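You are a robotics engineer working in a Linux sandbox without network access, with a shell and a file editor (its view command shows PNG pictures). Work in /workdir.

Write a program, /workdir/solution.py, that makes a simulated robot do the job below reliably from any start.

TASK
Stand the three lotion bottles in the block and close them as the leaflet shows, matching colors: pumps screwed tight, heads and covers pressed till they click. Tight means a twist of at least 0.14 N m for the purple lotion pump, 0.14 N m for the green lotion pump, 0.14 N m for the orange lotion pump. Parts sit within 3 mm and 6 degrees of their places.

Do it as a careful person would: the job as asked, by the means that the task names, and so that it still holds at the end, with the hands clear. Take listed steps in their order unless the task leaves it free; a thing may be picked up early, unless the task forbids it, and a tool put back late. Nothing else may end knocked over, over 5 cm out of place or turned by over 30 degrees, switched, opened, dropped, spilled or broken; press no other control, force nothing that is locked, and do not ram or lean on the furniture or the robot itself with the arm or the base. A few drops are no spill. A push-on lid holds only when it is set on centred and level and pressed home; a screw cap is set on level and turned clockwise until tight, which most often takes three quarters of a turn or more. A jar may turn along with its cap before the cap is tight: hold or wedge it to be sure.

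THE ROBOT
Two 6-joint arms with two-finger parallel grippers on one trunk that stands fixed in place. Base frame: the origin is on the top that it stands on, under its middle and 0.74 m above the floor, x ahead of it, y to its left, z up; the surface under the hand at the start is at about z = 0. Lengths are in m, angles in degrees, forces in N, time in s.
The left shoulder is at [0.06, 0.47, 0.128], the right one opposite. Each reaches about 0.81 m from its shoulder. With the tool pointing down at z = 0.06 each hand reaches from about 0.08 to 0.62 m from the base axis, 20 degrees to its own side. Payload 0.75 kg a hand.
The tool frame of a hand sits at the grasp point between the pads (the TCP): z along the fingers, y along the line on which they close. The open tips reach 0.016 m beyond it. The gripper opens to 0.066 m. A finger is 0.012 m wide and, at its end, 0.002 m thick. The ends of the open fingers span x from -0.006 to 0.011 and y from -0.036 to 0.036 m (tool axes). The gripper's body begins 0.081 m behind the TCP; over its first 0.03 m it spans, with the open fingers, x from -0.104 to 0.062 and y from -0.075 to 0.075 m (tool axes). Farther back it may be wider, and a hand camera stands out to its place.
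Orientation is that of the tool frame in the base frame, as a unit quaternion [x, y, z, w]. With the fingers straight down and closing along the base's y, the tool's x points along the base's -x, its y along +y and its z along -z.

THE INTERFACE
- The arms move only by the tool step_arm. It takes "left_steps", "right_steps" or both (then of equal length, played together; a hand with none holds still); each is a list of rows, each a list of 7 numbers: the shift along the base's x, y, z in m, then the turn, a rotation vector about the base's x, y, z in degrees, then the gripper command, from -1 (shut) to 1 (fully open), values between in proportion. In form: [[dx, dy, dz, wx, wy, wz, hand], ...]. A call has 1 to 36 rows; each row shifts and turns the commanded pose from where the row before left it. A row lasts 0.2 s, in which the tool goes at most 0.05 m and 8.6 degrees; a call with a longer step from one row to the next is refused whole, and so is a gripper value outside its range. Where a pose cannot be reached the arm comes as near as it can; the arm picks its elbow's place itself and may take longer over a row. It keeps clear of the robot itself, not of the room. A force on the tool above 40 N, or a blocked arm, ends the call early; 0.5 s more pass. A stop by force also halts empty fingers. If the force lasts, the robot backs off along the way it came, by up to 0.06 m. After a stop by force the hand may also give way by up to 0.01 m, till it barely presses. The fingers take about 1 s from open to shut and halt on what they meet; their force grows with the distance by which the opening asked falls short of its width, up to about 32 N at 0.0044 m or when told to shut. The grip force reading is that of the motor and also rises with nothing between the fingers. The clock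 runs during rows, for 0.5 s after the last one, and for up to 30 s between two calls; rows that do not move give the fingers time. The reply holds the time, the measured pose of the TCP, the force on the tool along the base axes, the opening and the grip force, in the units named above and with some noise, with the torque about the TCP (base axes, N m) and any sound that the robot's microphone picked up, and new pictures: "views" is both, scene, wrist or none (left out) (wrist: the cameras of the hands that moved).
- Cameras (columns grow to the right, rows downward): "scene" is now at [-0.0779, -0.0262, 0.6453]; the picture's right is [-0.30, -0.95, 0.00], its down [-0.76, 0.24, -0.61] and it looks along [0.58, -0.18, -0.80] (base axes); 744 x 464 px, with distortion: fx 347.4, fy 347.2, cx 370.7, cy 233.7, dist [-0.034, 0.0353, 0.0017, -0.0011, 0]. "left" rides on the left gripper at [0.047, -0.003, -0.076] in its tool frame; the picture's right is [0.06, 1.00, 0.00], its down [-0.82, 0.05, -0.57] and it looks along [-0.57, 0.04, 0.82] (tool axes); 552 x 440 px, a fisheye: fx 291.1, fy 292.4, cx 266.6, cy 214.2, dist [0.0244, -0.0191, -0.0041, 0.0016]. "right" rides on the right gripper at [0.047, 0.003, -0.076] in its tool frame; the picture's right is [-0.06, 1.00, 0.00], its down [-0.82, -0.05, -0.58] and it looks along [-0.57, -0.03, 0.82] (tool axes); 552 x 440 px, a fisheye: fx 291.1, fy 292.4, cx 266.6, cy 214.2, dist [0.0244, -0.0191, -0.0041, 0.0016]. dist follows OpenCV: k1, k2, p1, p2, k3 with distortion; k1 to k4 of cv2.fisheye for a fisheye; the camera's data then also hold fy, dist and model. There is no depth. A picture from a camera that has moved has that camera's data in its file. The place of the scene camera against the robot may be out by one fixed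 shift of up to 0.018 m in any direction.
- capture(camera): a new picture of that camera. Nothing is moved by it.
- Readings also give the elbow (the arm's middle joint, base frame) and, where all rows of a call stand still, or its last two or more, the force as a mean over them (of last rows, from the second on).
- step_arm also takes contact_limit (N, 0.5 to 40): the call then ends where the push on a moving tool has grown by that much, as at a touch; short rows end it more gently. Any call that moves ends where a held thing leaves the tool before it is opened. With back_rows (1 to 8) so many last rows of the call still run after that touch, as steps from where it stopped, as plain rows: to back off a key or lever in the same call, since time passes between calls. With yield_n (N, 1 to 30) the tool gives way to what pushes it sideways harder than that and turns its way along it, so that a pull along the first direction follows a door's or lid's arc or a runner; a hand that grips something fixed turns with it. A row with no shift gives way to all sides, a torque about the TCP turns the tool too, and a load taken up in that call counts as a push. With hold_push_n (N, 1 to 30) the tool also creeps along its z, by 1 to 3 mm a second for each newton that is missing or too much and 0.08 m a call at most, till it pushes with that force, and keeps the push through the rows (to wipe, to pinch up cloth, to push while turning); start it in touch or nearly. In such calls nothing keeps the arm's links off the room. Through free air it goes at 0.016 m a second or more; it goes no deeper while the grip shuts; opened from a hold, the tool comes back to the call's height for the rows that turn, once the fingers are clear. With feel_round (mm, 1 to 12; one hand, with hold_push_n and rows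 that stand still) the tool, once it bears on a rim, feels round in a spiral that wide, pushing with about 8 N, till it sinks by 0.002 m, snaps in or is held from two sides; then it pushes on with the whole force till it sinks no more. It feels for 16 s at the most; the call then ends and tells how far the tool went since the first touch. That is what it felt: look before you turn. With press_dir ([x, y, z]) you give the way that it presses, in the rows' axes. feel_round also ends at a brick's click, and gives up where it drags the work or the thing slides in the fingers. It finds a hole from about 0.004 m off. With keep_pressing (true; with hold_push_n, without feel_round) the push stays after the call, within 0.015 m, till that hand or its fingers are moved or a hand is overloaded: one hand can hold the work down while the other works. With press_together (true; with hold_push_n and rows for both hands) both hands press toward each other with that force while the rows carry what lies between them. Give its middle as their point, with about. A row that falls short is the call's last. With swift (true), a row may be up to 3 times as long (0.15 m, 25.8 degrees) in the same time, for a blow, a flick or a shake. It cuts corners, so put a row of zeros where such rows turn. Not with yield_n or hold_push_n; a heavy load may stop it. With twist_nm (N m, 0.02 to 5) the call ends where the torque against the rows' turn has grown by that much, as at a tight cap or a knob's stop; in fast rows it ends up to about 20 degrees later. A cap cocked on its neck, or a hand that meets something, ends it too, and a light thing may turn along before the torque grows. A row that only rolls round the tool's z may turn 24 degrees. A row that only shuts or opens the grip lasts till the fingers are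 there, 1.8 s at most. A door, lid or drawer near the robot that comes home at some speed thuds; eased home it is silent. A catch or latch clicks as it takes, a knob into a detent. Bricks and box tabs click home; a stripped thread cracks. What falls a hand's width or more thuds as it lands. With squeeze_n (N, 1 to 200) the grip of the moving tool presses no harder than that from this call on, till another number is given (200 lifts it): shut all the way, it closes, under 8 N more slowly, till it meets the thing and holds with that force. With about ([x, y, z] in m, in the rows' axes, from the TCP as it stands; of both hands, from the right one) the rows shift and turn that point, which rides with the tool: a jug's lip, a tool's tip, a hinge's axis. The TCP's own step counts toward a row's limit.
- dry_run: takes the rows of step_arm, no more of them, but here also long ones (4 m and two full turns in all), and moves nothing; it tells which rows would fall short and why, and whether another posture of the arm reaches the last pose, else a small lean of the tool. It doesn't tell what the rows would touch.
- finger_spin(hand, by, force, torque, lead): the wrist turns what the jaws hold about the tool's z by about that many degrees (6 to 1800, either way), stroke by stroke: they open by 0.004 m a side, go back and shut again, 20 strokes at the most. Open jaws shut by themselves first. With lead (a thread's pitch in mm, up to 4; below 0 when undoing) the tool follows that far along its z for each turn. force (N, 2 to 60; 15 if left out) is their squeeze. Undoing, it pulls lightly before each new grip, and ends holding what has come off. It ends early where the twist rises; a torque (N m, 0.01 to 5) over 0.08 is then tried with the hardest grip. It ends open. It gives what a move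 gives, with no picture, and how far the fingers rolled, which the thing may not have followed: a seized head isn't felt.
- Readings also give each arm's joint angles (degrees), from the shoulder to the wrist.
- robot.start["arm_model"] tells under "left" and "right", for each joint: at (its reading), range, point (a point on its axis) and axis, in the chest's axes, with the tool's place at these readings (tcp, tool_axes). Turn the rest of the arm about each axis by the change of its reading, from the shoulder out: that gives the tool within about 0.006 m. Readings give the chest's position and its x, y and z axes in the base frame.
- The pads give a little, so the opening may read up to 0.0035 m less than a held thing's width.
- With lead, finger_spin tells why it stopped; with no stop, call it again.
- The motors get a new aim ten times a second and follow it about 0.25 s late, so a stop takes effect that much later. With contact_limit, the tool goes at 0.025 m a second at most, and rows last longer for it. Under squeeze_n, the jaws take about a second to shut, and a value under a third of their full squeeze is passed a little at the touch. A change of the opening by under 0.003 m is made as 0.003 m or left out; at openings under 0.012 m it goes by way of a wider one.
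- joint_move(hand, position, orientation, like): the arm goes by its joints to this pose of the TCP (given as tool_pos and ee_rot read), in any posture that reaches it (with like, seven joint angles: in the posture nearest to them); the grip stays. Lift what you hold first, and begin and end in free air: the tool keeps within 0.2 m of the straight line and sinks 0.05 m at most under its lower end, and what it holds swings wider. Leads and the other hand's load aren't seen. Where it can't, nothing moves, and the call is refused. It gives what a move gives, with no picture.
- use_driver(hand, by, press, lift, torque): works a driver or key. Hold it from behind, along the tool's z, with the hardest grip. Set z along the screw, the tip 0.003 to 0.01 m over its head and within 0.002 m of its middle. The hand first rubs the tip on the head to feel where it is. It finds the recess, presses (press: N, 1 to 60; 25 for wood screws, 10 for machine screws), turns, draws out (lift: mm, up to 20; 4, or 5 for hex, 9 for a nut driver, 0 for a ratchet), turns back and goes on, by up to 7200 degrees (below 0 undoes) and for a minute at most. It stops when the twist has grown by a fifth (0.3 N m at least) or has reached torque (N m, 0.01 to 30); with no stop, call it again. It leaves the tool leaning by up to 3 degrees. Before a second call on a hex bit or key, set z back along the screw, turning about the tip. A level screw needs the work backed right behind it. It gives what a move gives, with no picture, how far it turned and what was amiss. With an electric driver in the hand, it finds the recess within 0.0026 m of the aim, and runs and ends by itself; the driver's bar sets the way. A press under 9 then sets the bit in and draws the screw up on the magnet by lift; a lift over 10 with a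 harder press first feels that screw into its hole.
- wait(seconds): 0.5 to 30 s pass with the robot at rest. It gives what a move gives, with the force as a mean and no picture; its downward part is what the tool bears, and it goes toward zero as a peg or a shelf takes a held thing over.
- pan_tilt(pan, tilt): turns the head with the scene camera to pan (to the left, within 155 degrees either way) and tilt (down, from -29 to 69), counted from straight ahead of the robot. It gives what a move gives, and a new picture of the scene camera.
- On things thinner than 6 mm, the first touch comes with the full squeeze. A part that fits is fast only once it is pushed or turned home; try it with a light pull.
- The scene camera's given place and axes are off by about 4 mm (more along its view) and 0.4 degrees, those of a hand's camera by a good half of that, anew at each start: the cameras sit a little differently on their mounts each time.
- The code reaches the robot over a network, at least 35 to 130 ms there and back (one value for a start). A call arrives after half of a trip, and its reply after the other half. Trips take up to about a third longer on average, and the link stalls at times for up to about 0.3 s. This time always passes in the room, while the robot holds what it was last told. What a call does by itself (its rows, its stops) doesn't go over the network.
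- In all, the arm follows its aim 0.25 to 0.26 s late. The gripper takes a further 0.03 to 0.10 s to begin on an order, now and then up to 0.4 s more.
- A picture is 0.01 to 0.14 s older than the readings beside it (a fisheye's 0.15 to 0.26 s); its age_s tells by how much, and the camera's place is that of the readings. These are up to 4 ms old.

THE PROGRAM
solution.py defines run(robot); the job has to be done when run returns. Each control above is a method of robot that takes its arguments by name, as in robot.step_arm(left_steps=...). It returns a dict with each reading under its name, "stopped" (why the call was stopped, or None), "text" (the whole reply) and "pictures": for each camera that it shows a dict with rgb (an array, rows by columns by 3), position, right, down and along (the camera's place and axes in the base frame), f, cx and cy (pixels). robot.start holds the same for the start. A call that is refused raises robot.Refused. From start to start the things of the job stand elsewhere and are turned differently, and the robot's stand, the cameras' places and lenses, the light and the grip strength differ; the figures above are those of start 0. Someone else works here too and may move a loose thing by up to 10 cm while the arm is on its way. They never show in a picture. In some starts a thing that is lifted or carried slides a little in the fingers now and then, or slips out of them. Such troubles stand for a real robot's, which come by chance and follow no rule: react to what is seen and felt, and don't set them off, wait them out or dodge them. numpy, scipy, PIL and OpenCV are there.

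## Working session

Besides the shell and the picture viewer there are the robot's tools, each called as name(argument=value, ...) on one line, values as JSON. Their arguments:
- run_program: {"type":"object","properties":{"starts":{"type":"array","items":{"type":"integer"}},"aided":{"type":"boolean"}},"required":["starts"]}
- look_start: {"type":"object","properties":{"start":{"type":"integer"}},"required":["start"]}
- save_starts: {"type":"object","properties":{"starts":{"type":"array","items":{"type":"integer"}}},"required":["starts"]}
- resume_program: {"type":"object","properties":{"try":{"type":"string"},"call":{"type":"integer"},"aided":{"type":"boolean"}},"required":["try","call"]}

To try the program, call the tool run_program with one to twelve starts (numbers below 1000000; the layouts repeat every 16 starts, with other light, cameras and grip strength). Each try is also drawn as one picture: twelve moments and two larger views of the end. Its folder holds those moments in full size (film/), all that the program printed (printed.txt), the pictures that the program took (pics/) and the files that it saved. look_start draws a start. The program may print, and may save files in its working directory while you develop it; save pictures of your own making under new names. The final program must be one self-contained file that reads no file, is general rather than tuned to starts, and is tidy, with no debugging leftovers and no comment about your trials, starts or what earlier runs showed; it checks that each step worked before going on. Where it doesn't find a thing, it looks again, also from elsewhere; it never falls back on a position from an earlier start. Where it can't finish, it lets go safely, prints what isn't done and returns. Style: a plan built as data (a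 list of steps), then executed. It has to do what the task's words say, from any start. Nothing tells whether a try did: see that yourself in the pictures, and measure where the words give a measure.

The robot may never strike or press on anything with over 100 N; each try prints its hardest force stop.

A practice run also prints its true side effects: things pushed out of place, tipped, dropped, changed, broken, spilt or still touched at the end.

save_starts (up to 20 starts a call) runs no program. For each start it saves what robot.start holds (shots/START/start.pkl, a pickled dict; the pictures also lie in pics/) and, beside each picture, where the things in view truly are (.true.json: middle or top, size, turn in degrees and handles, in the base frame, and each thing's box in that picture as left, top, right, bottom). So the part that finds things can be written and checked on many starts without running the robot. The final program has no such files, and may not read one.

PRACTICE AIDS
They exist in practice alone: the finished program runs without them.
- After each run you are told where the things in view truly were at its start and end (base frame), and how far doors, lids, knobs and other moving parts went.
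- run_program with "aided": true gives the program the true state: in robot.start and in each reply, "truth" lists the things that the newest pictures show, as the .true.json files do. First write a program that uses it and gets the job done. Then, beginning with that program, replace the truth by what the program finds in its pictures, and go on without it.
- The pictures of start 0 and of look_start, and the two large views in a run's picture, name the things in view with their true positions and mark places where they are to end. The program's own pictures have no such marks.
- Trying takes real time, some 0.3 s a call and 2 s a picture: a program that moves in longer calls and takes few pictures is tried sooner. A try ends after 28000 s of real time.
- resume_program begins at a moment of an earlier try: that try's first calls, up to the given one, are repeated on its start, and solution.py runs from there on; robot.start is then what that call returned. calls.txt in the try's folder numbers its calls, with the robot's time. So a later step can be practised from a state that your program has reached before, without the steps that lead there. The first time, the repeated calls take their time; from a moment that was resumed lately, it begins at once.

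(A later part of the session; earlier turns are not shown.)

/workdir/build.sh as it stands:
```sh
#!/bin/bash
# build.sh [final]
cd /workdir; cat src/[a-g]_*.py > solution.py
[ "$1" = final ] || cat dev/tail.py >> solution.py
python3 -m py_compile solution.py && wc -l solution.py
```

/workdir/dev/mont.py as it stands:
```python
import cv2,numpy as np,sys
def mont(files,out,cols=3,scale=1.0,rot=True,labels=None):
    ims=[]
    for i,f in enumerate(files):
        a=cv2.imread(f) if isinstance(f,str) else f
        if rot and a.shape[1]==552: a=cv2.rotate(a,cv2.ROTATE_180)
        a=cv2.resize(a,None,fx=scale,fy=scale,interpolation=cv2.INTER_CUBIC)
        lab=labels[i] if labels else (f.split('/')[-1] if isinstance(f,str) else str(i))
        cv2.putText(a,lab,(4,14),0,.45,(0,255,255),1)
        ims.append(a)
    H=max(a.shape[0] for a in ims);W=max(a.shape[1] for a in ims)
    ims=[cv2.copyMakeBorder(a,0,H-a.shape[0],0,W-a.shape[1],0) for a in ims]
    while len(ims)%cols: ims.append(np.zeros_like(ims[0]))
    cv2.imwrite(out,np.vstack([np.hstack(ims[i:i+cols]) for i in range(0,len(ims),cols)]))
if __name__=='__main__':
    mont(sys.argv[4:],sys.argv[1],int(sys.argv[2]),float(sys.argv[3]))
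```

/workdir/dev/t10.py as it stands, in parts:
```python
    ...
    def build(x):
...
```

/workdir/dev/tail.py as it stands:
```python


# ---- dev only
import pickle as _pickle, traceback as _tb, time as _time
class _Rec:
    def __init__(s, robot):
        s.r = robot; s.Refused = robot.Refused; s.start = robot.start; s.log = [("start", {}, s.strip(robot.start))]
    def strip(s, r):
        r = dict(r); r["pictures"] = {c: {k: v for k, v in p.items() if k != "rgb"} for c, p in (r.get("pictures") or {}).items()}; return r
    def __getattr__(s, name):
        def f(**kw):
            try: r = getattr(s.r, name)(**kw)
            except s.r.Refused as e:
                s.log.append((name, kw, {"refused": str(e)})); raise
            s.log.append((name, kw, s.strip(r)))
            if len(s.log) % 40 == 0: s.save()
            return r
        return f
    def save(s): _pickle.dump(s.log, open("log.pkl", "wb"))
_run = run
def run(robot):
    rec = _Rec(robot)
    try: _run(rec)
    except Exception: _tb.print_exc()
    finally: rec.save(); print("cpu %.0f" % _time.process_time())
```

run_program(starts=[0,4,5,6,8,9,10,11,12,13,14,15], aided=true)

```text
start 0: the program ran to its end; ended at 105 s after 37 calls; force stops 0; side effects: none; picture: runs/019_start0/film.png
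truly, at the start (base frame, m): capping block middle [0.346, -0.01, 0.027], turned -90.0 degrees; purple lotion bottle middle [0.354, 0.173, 0.053], turned 0.0 degrees; green lotion bottle middle [0.25, 0.14, 0.053], turned 152.0 degrees; orange lotion bottle middle [0.455, 0.184, 0.053], turned 101.0 degrees; purple lotion pump middle [0.166, -0.206, 0.025], turned -126.0 degrees; purple pump head middle [0.206, -0.121, 0.019], turned 6.0 degrees; purple pump cover middle [0.508, -0.35, 0.015], turned -123.0 degrees; green lotion pump middle [0.429, -0.111, 0.025], turned -112.0 degrees; green pump head middle [0.187, 0.158, 0.019], turned 15.0 degrees; green pump cover middle [0.34, -0.339, 0.028], turned -132.0 degrees; orange lotion pump middle [0.336, -0.21, 0.066], turned -90.0 degrees; orange pump head middle [0.26, -0.088, 0.019], turned 154.0 degrees; orange pump cover middle [0.076, -0.173, 0.018], turned -45.0 degrees; white prep board middle [0.326, -0.01, 0.005], turned -90.0 degrees; pump rack middle [0.336, -0.21, 0.043], turned -90.0 degrees; capping leaflet middle [0.599, -0.013, 0.133], turned -89.0 degrees
truly, at the end (base frame, m): capping block middle [0.346, -0.01, 0.027], turned -90.0 degrees; purple lotion bottle middle [0.354, 0.173, 0.053], turned 0.0 degrees; green lotion bottle middle [0.25, 0.14, 0.053], turned 152.0 degrees; orange lotion bottle middle [0.455, 0.184, 0.053], turned 101.0 degrees; purple lotion pump middle [0.166, -0.206, 0.025], turned -126.0 degrees; purple pump head middle [0.206, -0.121, 0.019], turned 6.0 degrees; purple pump cover middle [0.508, -0.35, 0.015], turned -123.0 degrees; green lotion pump middle [0.429, -0.111, 0.025], turned -112.0 degrees; green pump head middle [0.187, 0.158, 0.019], turned 15.0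 degrees; green pump cover middle [0.34, -0.339, 0.028], turned -132.0 degrees; orange lotion pump middle [0.336, -0.21, 0.066], turned -90.0 degrees; orange pump head middle [0.26, -0.088, 0.019], turned 154.0 degrees; orange pump cover middle [0.076, -0.173, 0.018], turned -45.0 degrees; guest towel middle [0.296, -0.503, 0.019], its own corners [[0.24, -0.394, 0.003], [0.224, -0.532, 0.019], [0.186, -0.612, 0.007], [0.314, -0.406, 0.05]], 33% lying open; pump rack middle [0.336, -0.21, 0.043], turned -90.0 degrees
block True board True rack True leaflet True l 1 160 175 | l 1 396 538 | l 1 252 300 | l 1 234 243 | l 1 342 374 | l 1 338 360 | l 1 207 209 | l 1 279 341 | r 1 167 205 | r 1 357 490 | r 1 350 401 | r 1 286 299 | r 1 401 436 | r 1 365 393 | r 1 287 303 | r 1 275 314 | cpu 12

start 4: the program ran to its end; ended at 105 s after 37 calls; force stops 0; side effects: none; picture: runs/019_start4/film.png
truly, at the start (base frame, m): capping block middle [0.346, 0.09, 0.027], turned -90.0 degrees; purple lotion bottle middle [0.339, 0.285, 0.053], turned 150.0 degrees; green lotion bottle middle [0.221, 0.243, 0.053], turned -113.0 degrees; orange lotion bottle middle [0.451, 0.047, 0.053], turned -35.0 degrees; purple lotion pump middle [0.153, -0.118, 0.016], turned -34.0 degrees; purple pump head middle [0.224, 0.113, 0.019], turned 29.0 degrees; purple pump cover middle [0.392, -0.219, 0.027], turned -109.0 degrees; green lotion pump middle [0.45, -0.068, 0.025], turned -167.0 degrees; green pump head middle [0.189, 0.321, 0.019], turned -80.0 degrees; green pump cover middle [0.519, -0.186, 0.015], turned -92.0 degrees; orange lotion pump middle [0.438, 0.169, 0.025], turned -112.0 degrees; orange pump head middle [0.273, -0.05, 0.019], turned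 84.0 degrees; orange pump cover middle [0.215, -0.197, 0.028], turned -76.0 degrees; pump rack middle [0.336, -0.11, 0.043], turned -90.0 degrees; white prep board middle [0.326, 0.09, 0.005], turned -90.0 degrees; guest towel middle [0.296, -0.403, 0.019], its own corners [[0.24, -0.294, 0.003], [0.224, -0.432, 0.019], [0.186, -0.512, 0.007], [0.314, -0.306, 0.05]], 33% lying open
truly, at the end (base frame, m): capping block middle [0.346, 0.09, 0.027], turned -90.0 degrees; purple lotion bottle middle [0.339, 0.285, 0.053], turned 150.0 degrees; green lotion bottle middle [0.221, 0.243, 0.053], turned -113.0 degrees; orange lotion bottle middle [0.451, 0.047, 0.053], turned -35.0 degrees; purple lotion pump middle [0.153, -0.118, 0.016], turned -34.0 degrees; purple pump head middle [0.224, 0.113, 0.019], turned 29.0 degrees; purple pump cover middle [0.392, -0.219, 0.027], turned -109.0 degrees; green lotion pump middle [0.45, -0.068, 0.025], turned -167.0 degrees; green pump head middle [0.189, 0.321, 0.019], turned -80.0 degrees; green pump cover middle [0.519, -0.186, 0.015], turned -92.0 degrees; orange lotion pump middle [0.438, 0.169, 0.025], turned -112.0 degrees; orange pump head middle [0.273, -0.05, 0.019], turned 84.0 degrees; orange pump cover middle [0.215, -0.197, 0.028], turned -76.0 degrees; guest towel middle [0.296, -0.403, 0.019], its own corners [[0.24, -0.294, 0.003], [0.224, -0.432, 0.019], [0.186, -0.512, 0.007], [0.314, -0.306, 0.05]], 33% lying open; pump rack middle [0.336, -0.11, 0.043], turned -90.0 degrees; white prep board middle [0.326, 0.09, 0.005], turned -90.0 degrees
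block True board True rack True leaflet True l 1 249 281 | l 1 400 530 | l 1 392 416 | l 1 341 354 | l 1 393 419 | l 1 383 396 | l 1 310 322 | l 1 297 367 | r 1 130 135 | r 1 317 458 | r 1 265 310 | r 1 187 207 | r 1 270 326 | r 1 342 378 | r 1 153 171 | r 1 314 368 | cpu 12

start 5: the program ran to its end; ended at 106 s after 37 calls; force stops 0; side effects: none; picture: runs/019_start5/film.png
truly, at the start (base frame, m): capping block middle [0.346, 0.09, 0.027], turned -90.0 degrees; purple lotion bottle middle [0.441, 0.15, 0.053], turned -173.0 degrees; green lotion bottle middle [0.251, 0.305, 0.053], turned -90.0 degrees; orange lotion bottle middle [0.45, 0.302, 0.053], turned 127.0 degrees; purple lotion pump middle [0.225, -0.274, 0.015], turned -97.0 degrees; purple pump head middle [0.22, 0.141, 0.019], turned -21.0 degrees; purple pump cover middle [0.451, -0.271, 0.015], turned -176.0 degrees; green lotion pump middle [0.443, 0.207, 0.025], turned -146.0 degrees; green pump head middle [0.186, 0.276, 0.019], turned -33.0 degrees; green pump cover middle [0.371, -0.181, 0.027], turned -59.0 degrees; orange lotion pump middle [0.43, 0.028, 0.025], turned -136.0 degrees; orange pump head middle [0.253, 0.026, 0.019], turned 141.0 degrees; orange pump cover middle [0.179, -0.142, 0.028], turned 145.0 degrees; pump rack middle [0.336, -0.11, 0.043], turned -90.0 degrees; white prep board middle [0.326, 0.09, 0.005], turned -90.0 degrees; capping leaflet middle [0.599, 0.112, 0.133], turned -91.0 degrees
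truly, at the end (base frame, m): capping block middle [0.346, 0.09, 0.027], turned -90.0 degrees; purple lotion bottle middle [0.441, 0.15, 0.053], turned -173.0 degrees; green lotion bottle middle [0.251, 0.305, 0.053], turned -90.0 degrees; orange lotion bottle middle [0.45, 0.302, 0.053], turned 127.0 degrees; purple lotion pump middle [0.225, -0.274, 0.015], turned -97.0 degrees; purple pump head middle [0.22, 0.141, 0.019], turned -21.0 degrees; purple pump cover middle [0.451, -0.271, 0.015], turned -176.0 degrees; green lotion pump middle [0.443, 0.207, 0.025], turned -146.0 degrees; green pump head middle [0.186, 0.276, 0.019], turned -33.0 degrees; green pump cover middle [0.371, -0.181, 0.027], turned -59.0 degrees; orange lotion pump middle [0.43, 0.028, 0.025], turned -136.0 degrees; orange pump head middle [0.253, 0.026, 0.019], turned 141.0 degrees; orange pump cover middle [0.179, -0.142, 0.028], turned 145.0 degrees; guest towel middle [0.296, -0.403, 0.019], its own corners [[0.24, -0.294, 0.003], [0.224, -0.432, 0.019], [0.186, -0.512, 0.007], [0.314, -0.306, 0.05]], 33% lying open; pump rack middle [0.336, -0.11, 0.043], turned -90.0 degrees; white prep board middle [0.326, 0.09, 0.005], turned -90.0 degrees
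block True board True rack True leaflet True l 1 191 218 | l 1 427 536 | l 1 395 413 | l 1 337 346 | l 1 393 422 | l 1 386 403 | l 1 325 340 | l 1 299 364 | r 1 122 128 | r 1 350 457 | r 1 265 310 | r 1 185 206 | r 1 261 305 | r 1 351 386 | r 1 156 174 | r 1 285 364 | cpu 12

start 6: the program ran to its end; ended at 104 s after 37 calls; force stops 0; side effects: none; picture: runs/019_start6/film.png
truly, at the start (base frame, m): capping block middle [0.346, 0.09, 0.027], turned -90.0 degrees; purple lotion bottle middle [0.36, 0.271, 0.053], turned 85.0 degrees; green lotion bottle middle [0.217, 0.205, 0.053], turned -123.0 degrees; orange lotion bottle middle [0.437, 0.077, 0.053], turned -88.0 degrees; purple lotion pump middle [0.153, -0.074, 0.024], turned -138.0 degrees; purple pump head middle [0.242, 0.012, 0.019], turned -176.0 degrees; purple pump cover middle [0.483, -0.175, 0.027], turned -35.0 degrees; green lotion pump middle [0.435, -0.071, 0.025], turned 113.0 degrees; green pump head middle [0.155, 0.298, 0.009], turned -99.0 degrees; green pump cover middle [0.288, -0.178, 0.028], turned -90.0 degrees; orange lotion pump middle [0.434, 0.141, 0.025], turned -95.0 degrees; orange pump head middle [0.194, -0.019, 0.019], turned -63.0 degrees; orange pump cover middle [0.189, -0.213, 0.028], turned -117.0 degrees; white prep board middle [0.326, 0.09, 0.005], turned -90.0 degrees; pump rack middle [0.336, -0.11, 0.043], turned -90.0 degrees; capping leaflet middle [0.593, 0.09, 0.133], turned -90.0 degrees
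truly, at the end (base frame, m): capping block middle [0.346, 0.09, 0.027], turned -90.0 degrees; purple lotion bottle middle [0.36, 0.271, 0.053], turned 85.0 degrees; green lotion bottle middle [0.217, 0.205, 0.053], turned -123.0 degrees; orange lotion bottle middle [0.437, 0.077, 0.053], turned -88.0 degrees; purple lotion pump middle [0.153, -0.074, 0.024], turned -138.0 degrees; purple pump head middle [0.242, 0.012, 0.019], turned -176.0 degrees; purple pump cover middle [0.483, -0.175, 0.027], turned -35.0 degrees; green lotion pump middle [0.435, -0.071, 0.025], turned 113.0 degrees; green pump head middle [0.155, 0.298, 0.009], turned -99.0 degrees; green pump cover middle [0.288, -0.178, 0.028], turned -90.0 degrees; orange lotion pump middle [0.434, 0.141, 0.025], turned -95.0 degrees; orange pump head middle [0.194, -0.019, 0.019], turned -63.0 degrees; orange pump cover middle [0.189, -0.213, 0.028], turned -117.0 degrees; guest towel middle [0.296, -0.403, 0.019], its own corners [[0.24, -0.293, 0.003], [0.224, -0.432, 0.019], [0.186, -0.512, 0.007], [0.315, -0.306, 0.05]], 33% lying open; pump rack middle [0.336, -0.11, 0.043], turned -90.0 degrees; white prep board middle [0.326, 0.09, 0.005], turned -90.0 degrees
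block True board True rack True leaflet True l 1 217 247 | l 1 394 534 | l 1 387 420 | l 1 333 352 | l 1 378 412 | l 1 385 397 | l 1 332 345 | l 1 309 366 | r 1 128 144 | r 1 331 456 | r 1 275 321 | r 1 170 208 | r 1 276 325 | r 1 349 396 | r 1 152 176 | r 1 311 374 | cpu 12

start 8: the program ran to its end; ended at 108 s after 37 calls; force stops 0; side effects: none; picture: runs/019_start8/film.png
truly, at the start (base frame, m): capping block middle [0.346, 0.09, 0.027], turned -90.0 degrees; purple lotion bottle middle [0.455, 0.192, 0.053], turned -22.0 degrees; green lotion bottle middle [0.107, 0.226, 0.021], turned 40.0 degrees; orange lotion bottle middle [0.414, 0.291, 0.053], turned 38.0 degrees; purple lotion pump middle [0.214, -0.25, 0.016], turned 31.0 degrees; purple pump head middle [0.264, 0.001, 0.019], turned 37.0 degrees; purple pump cover middle [0.328, -0.27, 0.015], turned 1.0 degrees; green lotion pump middle [0.314, -0.075, 0.025], turned 133.0 degrees; green pump head middle [0.141, 0.205, 0.009], turned -75.0 degrees; green pump cover middle [0.519, -0.206, 0.015], turned -97.0 degrees; orange lotion pump middle [0.421, 0.017, 0.025], turned -179.0 degrees; orange pump head middle [0.249, -0.044, 0.019], turned 34.0 degrees; orange pump cover middle [0.186, -0.071, 0.028], turned 52.0 degrees; pump rack middle [0.336, -0.11, 0.043], turned -90.0 degrees; white prep board middle [0.326, 0.09, 0.005], turned -90.0 degrees; capping leaflet middle [0.602, 0.099, 0.133], turned -90.0 degrees
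truly, at the end (base frame, m): capping block middle [0.346, 0.09, 0.027], turned -90.0 degrees; purple lotion bottle middle [0.455, 0.192, 0.053], turned -22.0 degrees; green lotion bottle middle [0.107, 0.226, 0.021], turned 40.0 degrees; orange lotion bottle middle [0.414, 0.291, 0.053], turned 38.0 degrees; purple lotion pump middle [0.214, -0.25, 0.016], turned 31.0 degrees; purple pump head middle [0.264, 0.001, 0.019], turned 37.0 degrees; purple pump cover middle [0.328, -0.27, 0.015], turned 1.0 degrees; green lotion pump middle [0.314, -0.075, 0.025], turned 133.0 degrees; green pump head middle [0.141, 0.205, 0.009], turned -75.0 degrees; green pump cover middle [0.519, -0.206, 0.015], turned -97.0 degrees; orange lotion pump middle [0.421, 0.017, 0.025], turned -179.0 degrees; orange pump head middle [0.249, -0.044, 0.019], turned 34.0 degrees; orange pump cover middle [0.186, -0.071, 0.028], turned 52.0 degrees; guest towel middle [0.296, -0.403, 0.019], its own corners [[0.24, -0.294, 0.003], [0.224, -0.432, 0.019], [0.186, -0.512, 0.007], [0.314, -0.306, 0.05]], 33% lying open; pump rack middle [0.336, -0.11, 0.043], turned -90.0 degrees; white prep board middle [0.326, 0.09, 0.005], turned -90.0 degrees
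block True board True rack True leaflet True l 1 264 290 | l 1 427 524 | l 1 389 422 | l 1 334 343 | l 1 417 442 | l 1 398 414 | l 1 334 352 | l 1 329 386 | r 1 131 138 | r 1 354 457 | r 1 250 304 | r 1 180 203 | r 1 257 300 | r 1 349 382 | r 1 150 173 | r 1 289 366 | cpu 12

start 9: the program ran to its end; ended at 105 s after 37 calls; force stops 0; side effects: none; picture: runs/019_start9/film.png
truly, at the start (base frame, m): capping block middle [0.399, 0.117, 0.027], turned 99.0 degrees; purple lotion bottle middle [0.336, 0.305, 0.053], turned -90.0 degrees; green lotion bottle middle [0.171, 0.203, 0.053], turned -86.0 degrees; orange lotion bottle middle [0.421, 0.305, 0.053], turned -90.0 degrees; purple lotion pump middle [0.161, -0.17, 0.016], turned -13.0 degrees; purple pump head middle [0.272, 0.01, 0.019], turned 150.0 degrees; purple pump cover middle [0.519, -0.191, 0.015], turned 81.0 degrees; green lotion pump middle [0.357, -0.061, 0.025], turned 111.0 degrees; green pump head middle [0.149, 0.262, 0.009], turned 94.0 degrees; green pump cover middle [0.377, -0.211, 0.027], turned -49.0 degrees; orange lotion pump middle [0.336, -0.11, 0.066], turned -90.0 degrees; orange pump head middle [0.251, 0.069, 0.019], turned 86.0 degrees; orange pump cover middle [0.18, -0.239, 0.028], turned -137.0 degrees; pump rack middle [0.336, -0.11, 0.043], turned -90.0 degrees; white prep board middle [0.326, 0.09, 0.005], turned -90.0 degrees; capping leaflet middle [0.597, 0.081, 0.133], turned -89.0 degrees
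truly, at the end (base frame, m): capping block middle [0.399, 0.117, 0.027], turned 99.0 degrees; purple lotion bottle middle [0.336, 0.305, 0.053], turned -90.0 degrees; green lotion bottle middle [0.171, 0.203, 0.053], turned -86.0 degrees; orange lotion bottle middle [0.421, 0.305, 0.053], turned -90.0 degrees; purple lotion pump middle [0.161, -0.17, 0.016], turned -13.0 degrees; purple pump head middle [0.272, 0.01, 0.019], turned 150.0 degrees; purple pump cover middle [0.519, -0.191, 0.015], turned 81.0 degrees; green lotion pump middle [0.357, -0.061, 0.025], turned 111.0 degrees; green pump head middle [0.149, 0.262, 0.009], turned 94.0 degrees; green pump cover middle [0.377, -0.211, 0.027], turned -49.0 degrees; orange lotion pump middle [0.336, -0.11, 0.066], turned -90.0 degrees; orange pump head middle [0.251, 0.069, 0.019], turned 86.0 degrees; orange pump cover middle [0.18, -0.239, 0.028], turned -137.0 degrees; guest towel middle [0.296, -0.403, 0.019], its own corners [[0.24, -0.294, 0.003], [0.224, -0.432, 0.019], [0.186, -0.512, 0.007], [0.314, -0.306, 0.05]], 33% lying open; pump rack middle [0.336, -0.11, 0.043], turned -90.0 degrees; white prep board middle [0.326, 0.09, 0.005], turned -90.0 degrees
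block True board True rack True leaflet True l 1 295 363 | l 1 441 543 | l 1 339 355 | l 1 420 432 | l 1 359 387 | l 1 273 375 | l 1 310 321 | l 1 305 338 | r 1 136 151 | r 1 296 437 | r 1 151 191 | r 1 279 310 | r 1 113 132 | r 1 182 259 | r 1 154 183 | r 1 224 294 | cpu 12

start 10: the program ran to its end; ended at 105 s after 37 calls; force stops 0; side effects: none; picture: runs/019_start10/film.png
truly, at the start (base frame, m): capping block middle [0.34, -0.002, 0.027], turned -89.0 degrees; purple lotion bottle middle [0.341, 0.189, 0.053], turned -75.0 degrees; green lotion bottle middle [0.226, 0.176, 0.053], turned 89.0 degrees; orange lotion bottle middle [0.406, 0.18, 0.053], turned 82.0 degrees; purple lotion pump middle [0.071, -0.153, 0.016], turned -45.0 degrees; purple pump head middle [0.175, -0.081, 0.019], turned -169.0 degrees; purple pump cover middle [0.401, -0.304, 0.027], turned -163.0 degrees; green lotion pump middle [0.425, -0.075, 0.025], turned 133.0 degrees; green pump head middle [0.231, 0.107, 0.019], turned 120.0 degrees; green pump cover middle [0.469, -0.286, 0.027], turned 155.0 degrees; orange lotion pump middle [0.333, -0.202, 0.066], turned -89.0 degrees; orange pump head middle [0.263, 0.244, 0.019], turned 125.0 degrees; orange pump cover middle [0.186, -0.26, 0.028], turned -80.0 degrees; white prep board middle [0.319, -0.002, 0.005], turned -89.0 degrees; pump rack middle [0.333, -0.202, 0.043], turned -89.0 degrees; capping leaflet middle [0.6, -0.02, 0.133], turned -90.0 degrees
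truly, at the end (base frame, m): capping block middle [0.34, -0.002, 0.027], turned -89.0 degrees; purple lotion bottle middle [0.341, 0.189, 0.053], turned -75.0 degrees; green lotion bottle middle [0.226, 0.176, 0.053], turned 89.0 degrees; orange lotion bottle middle [0.406, 0.18, 0.053], turned 82.0 degrees; purple lotion pump middle [0.071, -0.153, 0.016], turned -45.0 degrees; purple pump head middle [0.175, -0.081, 0.019], turned -169.0 degrees; purple pump cover middle [0.401, -0.304, 0.027], turned -163.0 degrees; green lotion pump middle [0.425, -0.075, 0.025], turned 133.0 degrees; green pump head middle [0.231, 0.107, 0.019], turned 120.0 degrees; green pump cover middle [0.469, -0.286, 0.027], turned 155.0 degrees; orange lotion pump middle [0.333, -0.202, 0.066], turned -89.0 degrees; orange pump head middle [0.263, 0.244, 0.019], turned 125.0 degrees; orange pump cover middle [0.186, -0.26, 0.028], turned -80.0 degrees; guest towel middle [0.296, -0.503, 0.019], its own corners [[0.24, -0.393, 0.003], [0.224, -0.532, 0.019], [0.186, -0.612, 0.007], [0.315, -0.406, 0.05]], 33% lying open; pump rack middle [0.333, -0.202, 0.043], turned -89.0 degrees
block True board True rack True leaflet True l 1 122 130 | l 1 390 538 | l 1 265 342 | l 1 253 263 | l 1 350 383 | l 1 347 369 | l 1 212 220 | l 1 312 361 | r 1 185 216 | r 1 336 481 | r 1 344 410 | r 1 288 306 | r 1 400 457 | r 1 370 406 | r 1 248 272 | r 1 281 350 | cpu 13

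start 11: the program ran to its end; ended at 104 s after 37 calls; force stops 0; side effects: none; picture: runs/019_start11/film.png
truly, at the start (base frame, m): capping block middle [0.369, 0.077, 0.027], turned -88.0 degrees; purple lotion bottle middle [0.319, 0.266, 0.053], turned 31.0 degrees; green lotion bottle middle [0.174, 0.311, 0.053], turned -132.0 degrees; orange lotion bottle middle [0.446, 0.296, 0.053], turned 147.0 degrees; purple lotion pump middle [0.183, -0.067, 0.025], turned -173.0 degrees; purple pump head middle [0.136, 0.004, 0.009], turned 135.0 degrees; purple pump cover middle [0.463, -0.27, 0.015], turned -2.0 degrees; green lotion pump middle [0.458, -0.092, 0.025], turned 173.0 degrees; green pump head middle [0.233, 0.251, 0.019], turned -50.0 degrees; green pump cover middle [0.298, -0.232, 0.028], turned 19.0 degrees; orange lotion pump middle [0.336, -0.11, 0.066], turned -90.0 degrees; orange pump head middle [0.276, 0.084, 0.019], turned 4.0 degrees; orange pump cover middle [0.127, -0.173, 0.016], turned -91.0 degrees; pump rack middle [0.336, -0.11, 0.043], turned -90.0 degrees; white prep board middle [0.326, 0.09, 0.005], turned -90.0 degrees; guest towel middle [0.296, -0.403, 0.019], its own corners [[0.24, -0.294, 0.003], [0.224, -0.432, 0.019], [0.186, -0.512, 0.007], [0.314, -0.306, 0.05]], 33% lying open
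truly, at the end (base frame, m): capping block middle [0.369, 0.077, 0.027], turned -88.0 degrees; purple lotion bottle middle [0.319, 0.266, 0.053], turned 31.0 degrees; green lotion bottle middle [0.174, 0.311, 0.053], turned -132.0 degrees; orange lotion bottle middle [0.446, 0.296, 0.053], turned 147.0 degrees; purple lotion pump middle [0.183, -0.067, 0.025], turned -173.0 degrees; purple pump head middle [0.136, 0.004, 0.009], turned 135.0 degrees; purple pump cover middle [0.463, -0.27, 0.015], turned -2.0 degrees; green lotion pump middle [0.458, -0.092, 0.025], turned 173.0 degrees; green pump head middle [0.233, 0.251, 0.019], turned -50.0 degrees; green pump cover middle [0.298, -0.232, 0.028], turned 19.0 degrees; orange lotion pump middle [0.336, -0.11, 0.066], turned -90.0 degrees; orange pump head middle [0.276, 0.084, 0.019], turned 4.0 degrees; orange pump cover middle [0.127, -0.173, 0.016], turned -91.0 degrees; guest towel middle [0.296, -0.403, 0.019], its own corners [[0.24, -0.294, 0.003], [0.224, -0.432, 0.019], [0.186, -0.512, 0.007], [0.314, -0.306, 0.05]], 33% lying open; pump rack middle [0.336, -0.11, 0.043], turned -90.0 degrees; white prep board middle [0.326, 0.09, 0.005], turned -90.0 degrees
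block True board True rack True leaflet True l 1 241 288 | l 1 384 525 | l 1 366 395 | l 1 335 350 | l 1 369 390 | l 1 369 385 | l 1 326 336 | l 1 311 350 | r 1 132 142 | r 1 274 452 | r 1 194 256 | r 1 206 238 | r 1 219 271 | r 1 297 351 | r 1 175 211 | r 1 235 329 | cpu 12

start 12: the program ran to its end; ended at 105 s after 37 calls; force stops 0; side effects: none; picture: runs/019_start12/film.png
truly, at the start (base frame, m): capping block middle [0.346, -0.01, 0.027], turned -90.0 degrees; purple lotion bottle middle [0.454, 0.03, 0.053], turned -7.0 degrees; green lotion bottle middle [0.174, 0.163, 0.053], turned -149.0 degrees; orange lotion bottle middle [0.374, 0.21, 0.053], turned 175.0 degrees; purple lotion pump middle [0.157, -0.335, 0.029], turned -160.0 degrees; purple pump head middle [0.262, -0.111, 0.019], turned 14.0 degrees; purple pump cover middle [0.4, -0.33, 0.027], turned -99.0 degrees; green lotion pump middle [0.444, -0.124, 0.025], turned 111.0 degrees; green pump head middle [0.154, 0.234, 0.009], turned 94.0 degrees; green pump cover middle [0.467, -0.318, 0.027], turned -164.0 degrees; orange lotion pump middle [0.354, -0.155, 0.025], turned 87.0 degrees; orange pump head middle [0.272, 0.058, 0.019], turned -12.0 degrees; orange pump cover middle [0.181, -0.262, 0.028], turned 105.0 degrees; white prep board middle [0.326, -0.01, 0.005], turned -90.0 degrees; pump rack middle [0.336, -0.21, 0.043], turned -90.0 degrees; guest towel middle [0.296, -0.503, 0.019], its own corners [[0.24, -0.394, 0.003], [0.224, -0.532, 0.019], [0.186, -0.612, 0.007], [0.314, -0.406, 0.05]], 33% lying open
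truly, at the end (base frame, m): capping block middle [0.346, -0.01, 0.027], turned -90.0 degrees; purple lotion bottle middle [0.454, 0.03, 0.053], turned -7.0 degrees; green lotion bottle middle [0.174, 0.163, 0.053], turned -149.0 degrees; orange lotion bottle middle [0.374, 0.21, 0.053], turned 175.0 degrees; purple lotion pump middle [0.157, -0.335, 0.029], turned -160.0 degrees; purple pump head middle [0.262, -0.111, 0.019], turned 14.0 degrees; purple pump cover middle [0.4, -0.33, 0.027], turned -99.0 degrees; green lotion pump middle [0.444, -0.124, 0.025], turned 111.0 degrees; green pump head middle [0.154, 0.234, 0.009], turned 94.0 degrees; green pump cover middle [0.467, -0.318, 0.027], turned -164.0 degrees; orange lotion pump middle [0.354, -0.155, 0.025], turned 87.0 degrees; orange pump head middle [0.272, 0.058, 0.019], turned -12.0 degrees; orange pump cover middle [0.181, -0.262, 0.028], turned 105.0 degrees; guest towel middle [0.296, -0.503, 0.019], its own corners [[0.24, -0.394, 0.003], [0.224, -0.532, 0.019], [0.186, -0.612, 0.007], [0.314, -0.406, 0.05]], 33% lying open; pump rack middle [0.336, -0.21, 0.043], turned -90.0 degrees
block True board True rack True leaflet True l 1 112 130 | l 1 373 536 | l 1 251 289 | l 1 224 240 | l 1 301 336 | l 1 306 346 | l 1 182 209 | l 1 252 335 | r 1 165 203 | r 1 339 489 | r 1 351 416 | r 1 285 305 | r 1 385 444 | r 1 358 394 | r 1 280 306 | r 1 263 328 | cpu 12

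start 13: the program ran to its end; ended at 106 s after 38 calls; force stops 0; side effects: none; picture: runs/019_start13/film.png
truly, at the start (base frame, m): capping block middle [0.316, 0.075, 0.027], turned -89.0 degrees; purple lotion bottle middle [0.433, 0.201, 0.053], turned 82.0 degrees; green lotion bottle middle [0.226, 0.248, 0.053], turned 79.0 degrees; orange lotion bottle middle [0.337, 0.264, 0.053], turned -160.0 degrees; purple lotion pump middle [0.168, -0.184, 0.025], turned -129.0 degrees; purple pump head middle [0.23, 0.074, 0.019], turned 78.0 degrees; purple pump cover middle [0.448, -0.219, 0.027], turned 76.0 degrees; green lotion pump middle [0.407, 0.057, 0.025], turned -169.0 degrees; green pump head middle [0.179, 0.324, 0.019], turned -148.0 degrees; green pump cover middle [0.311, -0.227, 0.028], turned -104.0 degrees; orange lotion pump middle [0.336, -0.11, 0.066], turned -90.0 degrees; orange pump head middle [0.195, -0.017, 0.019], turned 73.0 degrees; orange pump cover middle [0.176, -0.294, 0.018], turned 4.0 degrees; pump rack middle [0.336, -0.11, 0.043], turned -90.0 degrees; white prep board middle [0.326, 0.09, 0.005], turned -90.0 degrees; capping leaflet middle [0.593, 0.09, 0.133], turned -90.0 degrees
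truly, at the end (base frame, m): capping block middle [0.316, 0.075, 0.027], turned -89.0 degrees; purple lotion bottle middle [0.433, 0.201, 0.053], turned 82.0 degrees; green lotion bottle middle [0.226, 0.248, 0.053], turned 79.0 degrees; orange lotion bottle middle [0.337, 0.264, 0.053], turned -160.0 degrees; purple lotion pump middle [0.168, -0.184, 0.025], turned -129.0 degrees; purple pump head middle [0.23, 0.074, 0.019], turned 78.0 degrees; purple pump cover middle [0.448, -0.219, 0.027], turned 76.0 degrees; green lotion pump middle [0.407, 0.057, 0.025], turned -169.0 degrees; green pump head middle [0.179, 0.324, 0.019], turned -148.0 degrees; green pump cover middle [0.311, -0.227, 0.028], turned -104.0 degrees; orange lotion pump middle [0.336, -0.11, 0.066], turned -90.0 degrees; orange pump head middle [0.195, -0.017, 0.019], turned 73.0 degrees; orange pump cover middle [0.176, -0.294, 0.018], turned 4.0 degrees; guest towel middle [0.296, -0.403, 0.019], its own corners [[0.24, -0.294, 0.003], [0.224, -0.432, 0.019], [0.186, -0.512, 0.007], [0.314, -0.306, 0.05]], 33% lying open; pump rack middle [0.336, -0.11, 0.043], turned -90.0 degrees; white prep board middle [0.326, 0.09, 0.005], turned -90.0 degrees
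block True board True rack True leaflet True l 1 173 187 | l 1 380 503 | l 1 373 421 | l 1 360 369 | l 1 306 336 | l 1 404 423 | l 1 309 316 | l 1 353 388 | r 1 124 136 | r 1 317 462 | r 1 232 333 | r 1 216 239 | r 1 281 336 | r 1 383 425 | r 1 152 179 | r 1 307 403 | cpu 12

start 14: the program ran to its end; ended at 105 s after 37 calls; force stops 0; side effects: none; picture: runs/019_start14/film.png
truly, at the start (base frame, m): capping block middle [0.346, 0.09, 0.027], turned -90.0 degrees; purple lotion bottle middle [0.317, 0.269, 0.053], turned 176.0 degrees; green lotion bottle middle [0.2, 0.322, 0.053], turned -30.0 degrees; orange lotion bottle middle [0.446, 0.278, 0.053], turned -118.0 degrees; purple lotion pump middle [0.171, -0.184, 0.016], turned -153.0 degrees; purple pump head middle [0.261, 0.054, 0.019], turned -120.0 degrees; purple pump cover middle [0.425, -0.219, 0.027], turned 56.0 degrees; green lotion pump middle [0.464, -0.122, 0.025], turned 140.0 degrees; green pump head middle [0.15, 0.203, 0.009], turned 80.0 degrees; green pump cover middle [0.342, -0.216, 0.028], turned -54.0 degrees; orange lotion pump middle [0.447, -0.048, 0.025], turned 120.0 degrees; orange pump head middle [0.153, 0.001, 0.009], turned -49.0 degrees; orange pump cover middle [0.169, -0.271, 0.018], turned -139.0 degrees; pump rack middle [0.336, -0.11, 0.043], turned -90.0 degrees; white prep board middle [0.326, 0.09, 0.005], turned -90.0 degrees; guest towel middle [0.296, -0.403, 0.019], its own corners [[0.24, -0.293, 0.003], [0.224, -0.432, 0.019], [0.186, -0.512, 0.007], [0.315, -0.306, 0.05]], 33% lying open
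truly, at the end (base frame, m): capping block middle [0.346, 0.09, 0.027], turned -90.0 degrees; purple lotion bottle middle [0.317, 0.269, 0.053], turned 176.0 degrees; green lotion bottle middle [0.2, 0.322, 0.053], turned -30.0 degrees; orange lotion bottle middle [0.446, 0.278, 0.053], turned -118.0 degrees; purple lotion pump middle [0.171, -0.184, 0.016], turned -153.0 degrees; purple pump head middle [0.261, 0.054, 0.019], turned -120.0 degrees; purple pump cover middle [0.425, -0.219, 0.027], turned 56.0 degrees; green lotion pump middle [0.464, -0.122, 0.025], turned 140.0 degrees; green pump head middle [0.15, 0.203, 0.009], turned 80.0 degrees; green pump cover middle [0.342, -0.216, 0.028], turned -54.0 degrees; orange lotion pump middle [0.447, -0.048, 0.025], turned 120.0 degrees; orange pump head middle [0.153, 0.001, 0.009], turned -49.0 degrees; orange pump cover middle [0.169, -0.271, 0.018], turned -139.0 degrees; guest towel middle [0.296, -0.403, 0.019], its own corners [[0.24, -0.293, 0.003], [0.224, -0.432, 0.019], [0.186, -0.512, 0.007], [0.315, -0.306, 0.05]], 33% lying open; pump rack middle [0.336, -0.11, 0.043], turned -90.0 degrees; white prep board middle [0.326, 0.09, 0.005], turned -90.0 degrees
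block True board True rack True leaflet True l 1 251 276 | l 1 395 527 | l 1 403 422 | l 1 335 347 | l 1 427 445 | l 1 394 406 | l 1 331 350 | l 1 340 387 | r 1 120 134 | r 1 294 458 | r 1 216 290 | r 1 177 205 | r 1 252 329 | r 1 353 394 | r 1 145 172 | r 1 259 368 | cpu 12

start 15: the program ran to its end; ended at 103 s after 37 calls; force stops 0; side effects: none; picture: runs/019_start15/film.png
truly, at the start (base frame, m): capping block middle [0.35, 0.121, 0.027], turned -73.0 degrees; purple lotion bottle middle [0.336, 0.305, 0.053], turned -90.0 degrees; green lotion bottle middle [0.17, 0.302, 0.053], turned -159.0 degrees; orange lotion bottle middle [0.407, 0.309, 0.053], turned 24.0 degrees; purple lotion pump middle [0.179, -0.159, 0.025], turned 160.0 degrees; purple pump head middle [0.147, -0.027, 0.009], turned 134.0 degrees; purple pump cover middle [0.471, -0.185, 0.027], turned 55.0 degrees; green lotion pump middle [0.417, -0.062, 0.025], turned 177.0 degrees; green pump head middle [0.18, 0.212, 0.019], turned -39.0 degrees; green pump cover middle [0.371, -0.194, 0.027], turned -84.0 degrees; orange lotion pump middle [0.309, -0.069, 0.025], turned -136.0 degrees; orange pump head middle [0.278, 0.284, 0.019], turned -8.0 degrees; orange pump cover middle [0.245, -0.235, 0.028], turned -94.0 degrees; pump rack middle [0.336, -0.11, 0.043], turned -90.0 degrees; white prep board middle [0.326, 0.09, 0.005], turned -90.0 degrees; capping leaflet middle [0.602, 0.105, 0.133], turned -90.0 degrees
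truly, at the end (base frame, m): capping block middle [0.35, 0.121, 0.027], turned -73.0 degrees; purple lotion bottle middle [0.336, 0.305, 0.053], turned -90.0 degrees; green lotion bottle middle [0.17, 0.302, 0.053], turned -159.0 degrees; orange lotion bottle middle [0.407, 0.309, 0.053], turned 24.0 degrees; purple lotion pump middle [0.179, -0.159, 0.025], turned 160.0 degrees; purple pump head middle [0.147, -0.027, 0.009], turned 134.0 degrees; purple pump cover middle [0.471, -0.185, 0.027], turned 55.0 degrees; green lotion pump middle [0.417, -0.062, 0.025], turned 177.0 degrees; green pump head middle [0.18, 0.212, 0.019], turned -39.0 degrees; green pump cover middle [0.371, -0.194, 0.027], turned -84.0 degrees; orange lotion pump middle [0.309, -0.069, 0.025], turned -136.0 degrees; orange pump head middle [0.278, 0.284, 0.019], turned -8.0 degrees; orange pump cover middle [0.245, -0.235, 0.028], turned -94.0 degrees; guest towel middle [0.296, -0.403, 0.019], its own corners [[0.24, -0.294, 0.003], [0.224, -0.432, 0.019], [0.186, -0.512, 0.007], [0.314, -0.306, 0.05]], 33% lying open; pump rack middle [0.336, -0.11, 0.043], turned -90.0 degrees; white prep board middle [0.326, 0.09, 0.005], turned -90.0 degrees
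block True board True rack True leaflet True l 1 235 257 | l 1 413 510 | l 1 366 407 | l 1 348 363 | l 1 339 350 | l 1 375 403 | l 1 383 416 | l 1 341 395 | r 1 121 137 | r 1 331 452 | r 1 250 315 | r 1 160 179 | r 1 217 240 | r 1 305 348 | r 1 131 164 | r 1 287 404 | cpu 12
```

```bash
cd /workdir && ls runs | tail -17 | tr '\n' ' '; ls runs/018_start2/pics | grep png | tr '\n' ' '; cd runs/018_start2/pics && python3 ../../../dev/mont.py /workdir/tmp/m1.png 4 0.85 $(ls *_left.png *_right.png | grep -v ^000)
```

```text
017_start13 018_start1 018_start2 018_start3 018_start7 019_start0 019_start10 019_start11 019_start12 019_start13 019_start14 019_start15 019_start4 019_start5 019_start6 019_start8 019_start9 000_left.png 000_right.png 000_scene.png 003_scene.png 006_left.png 009_left.png 011_left.png 014_left.png 017_left.png 019_left.png 022_left.png 025_left.png 029_right.png 032_right.png 034_right.png 037_right.png 040_right.png 042_right.png 045_right.png 048_right.png 
```

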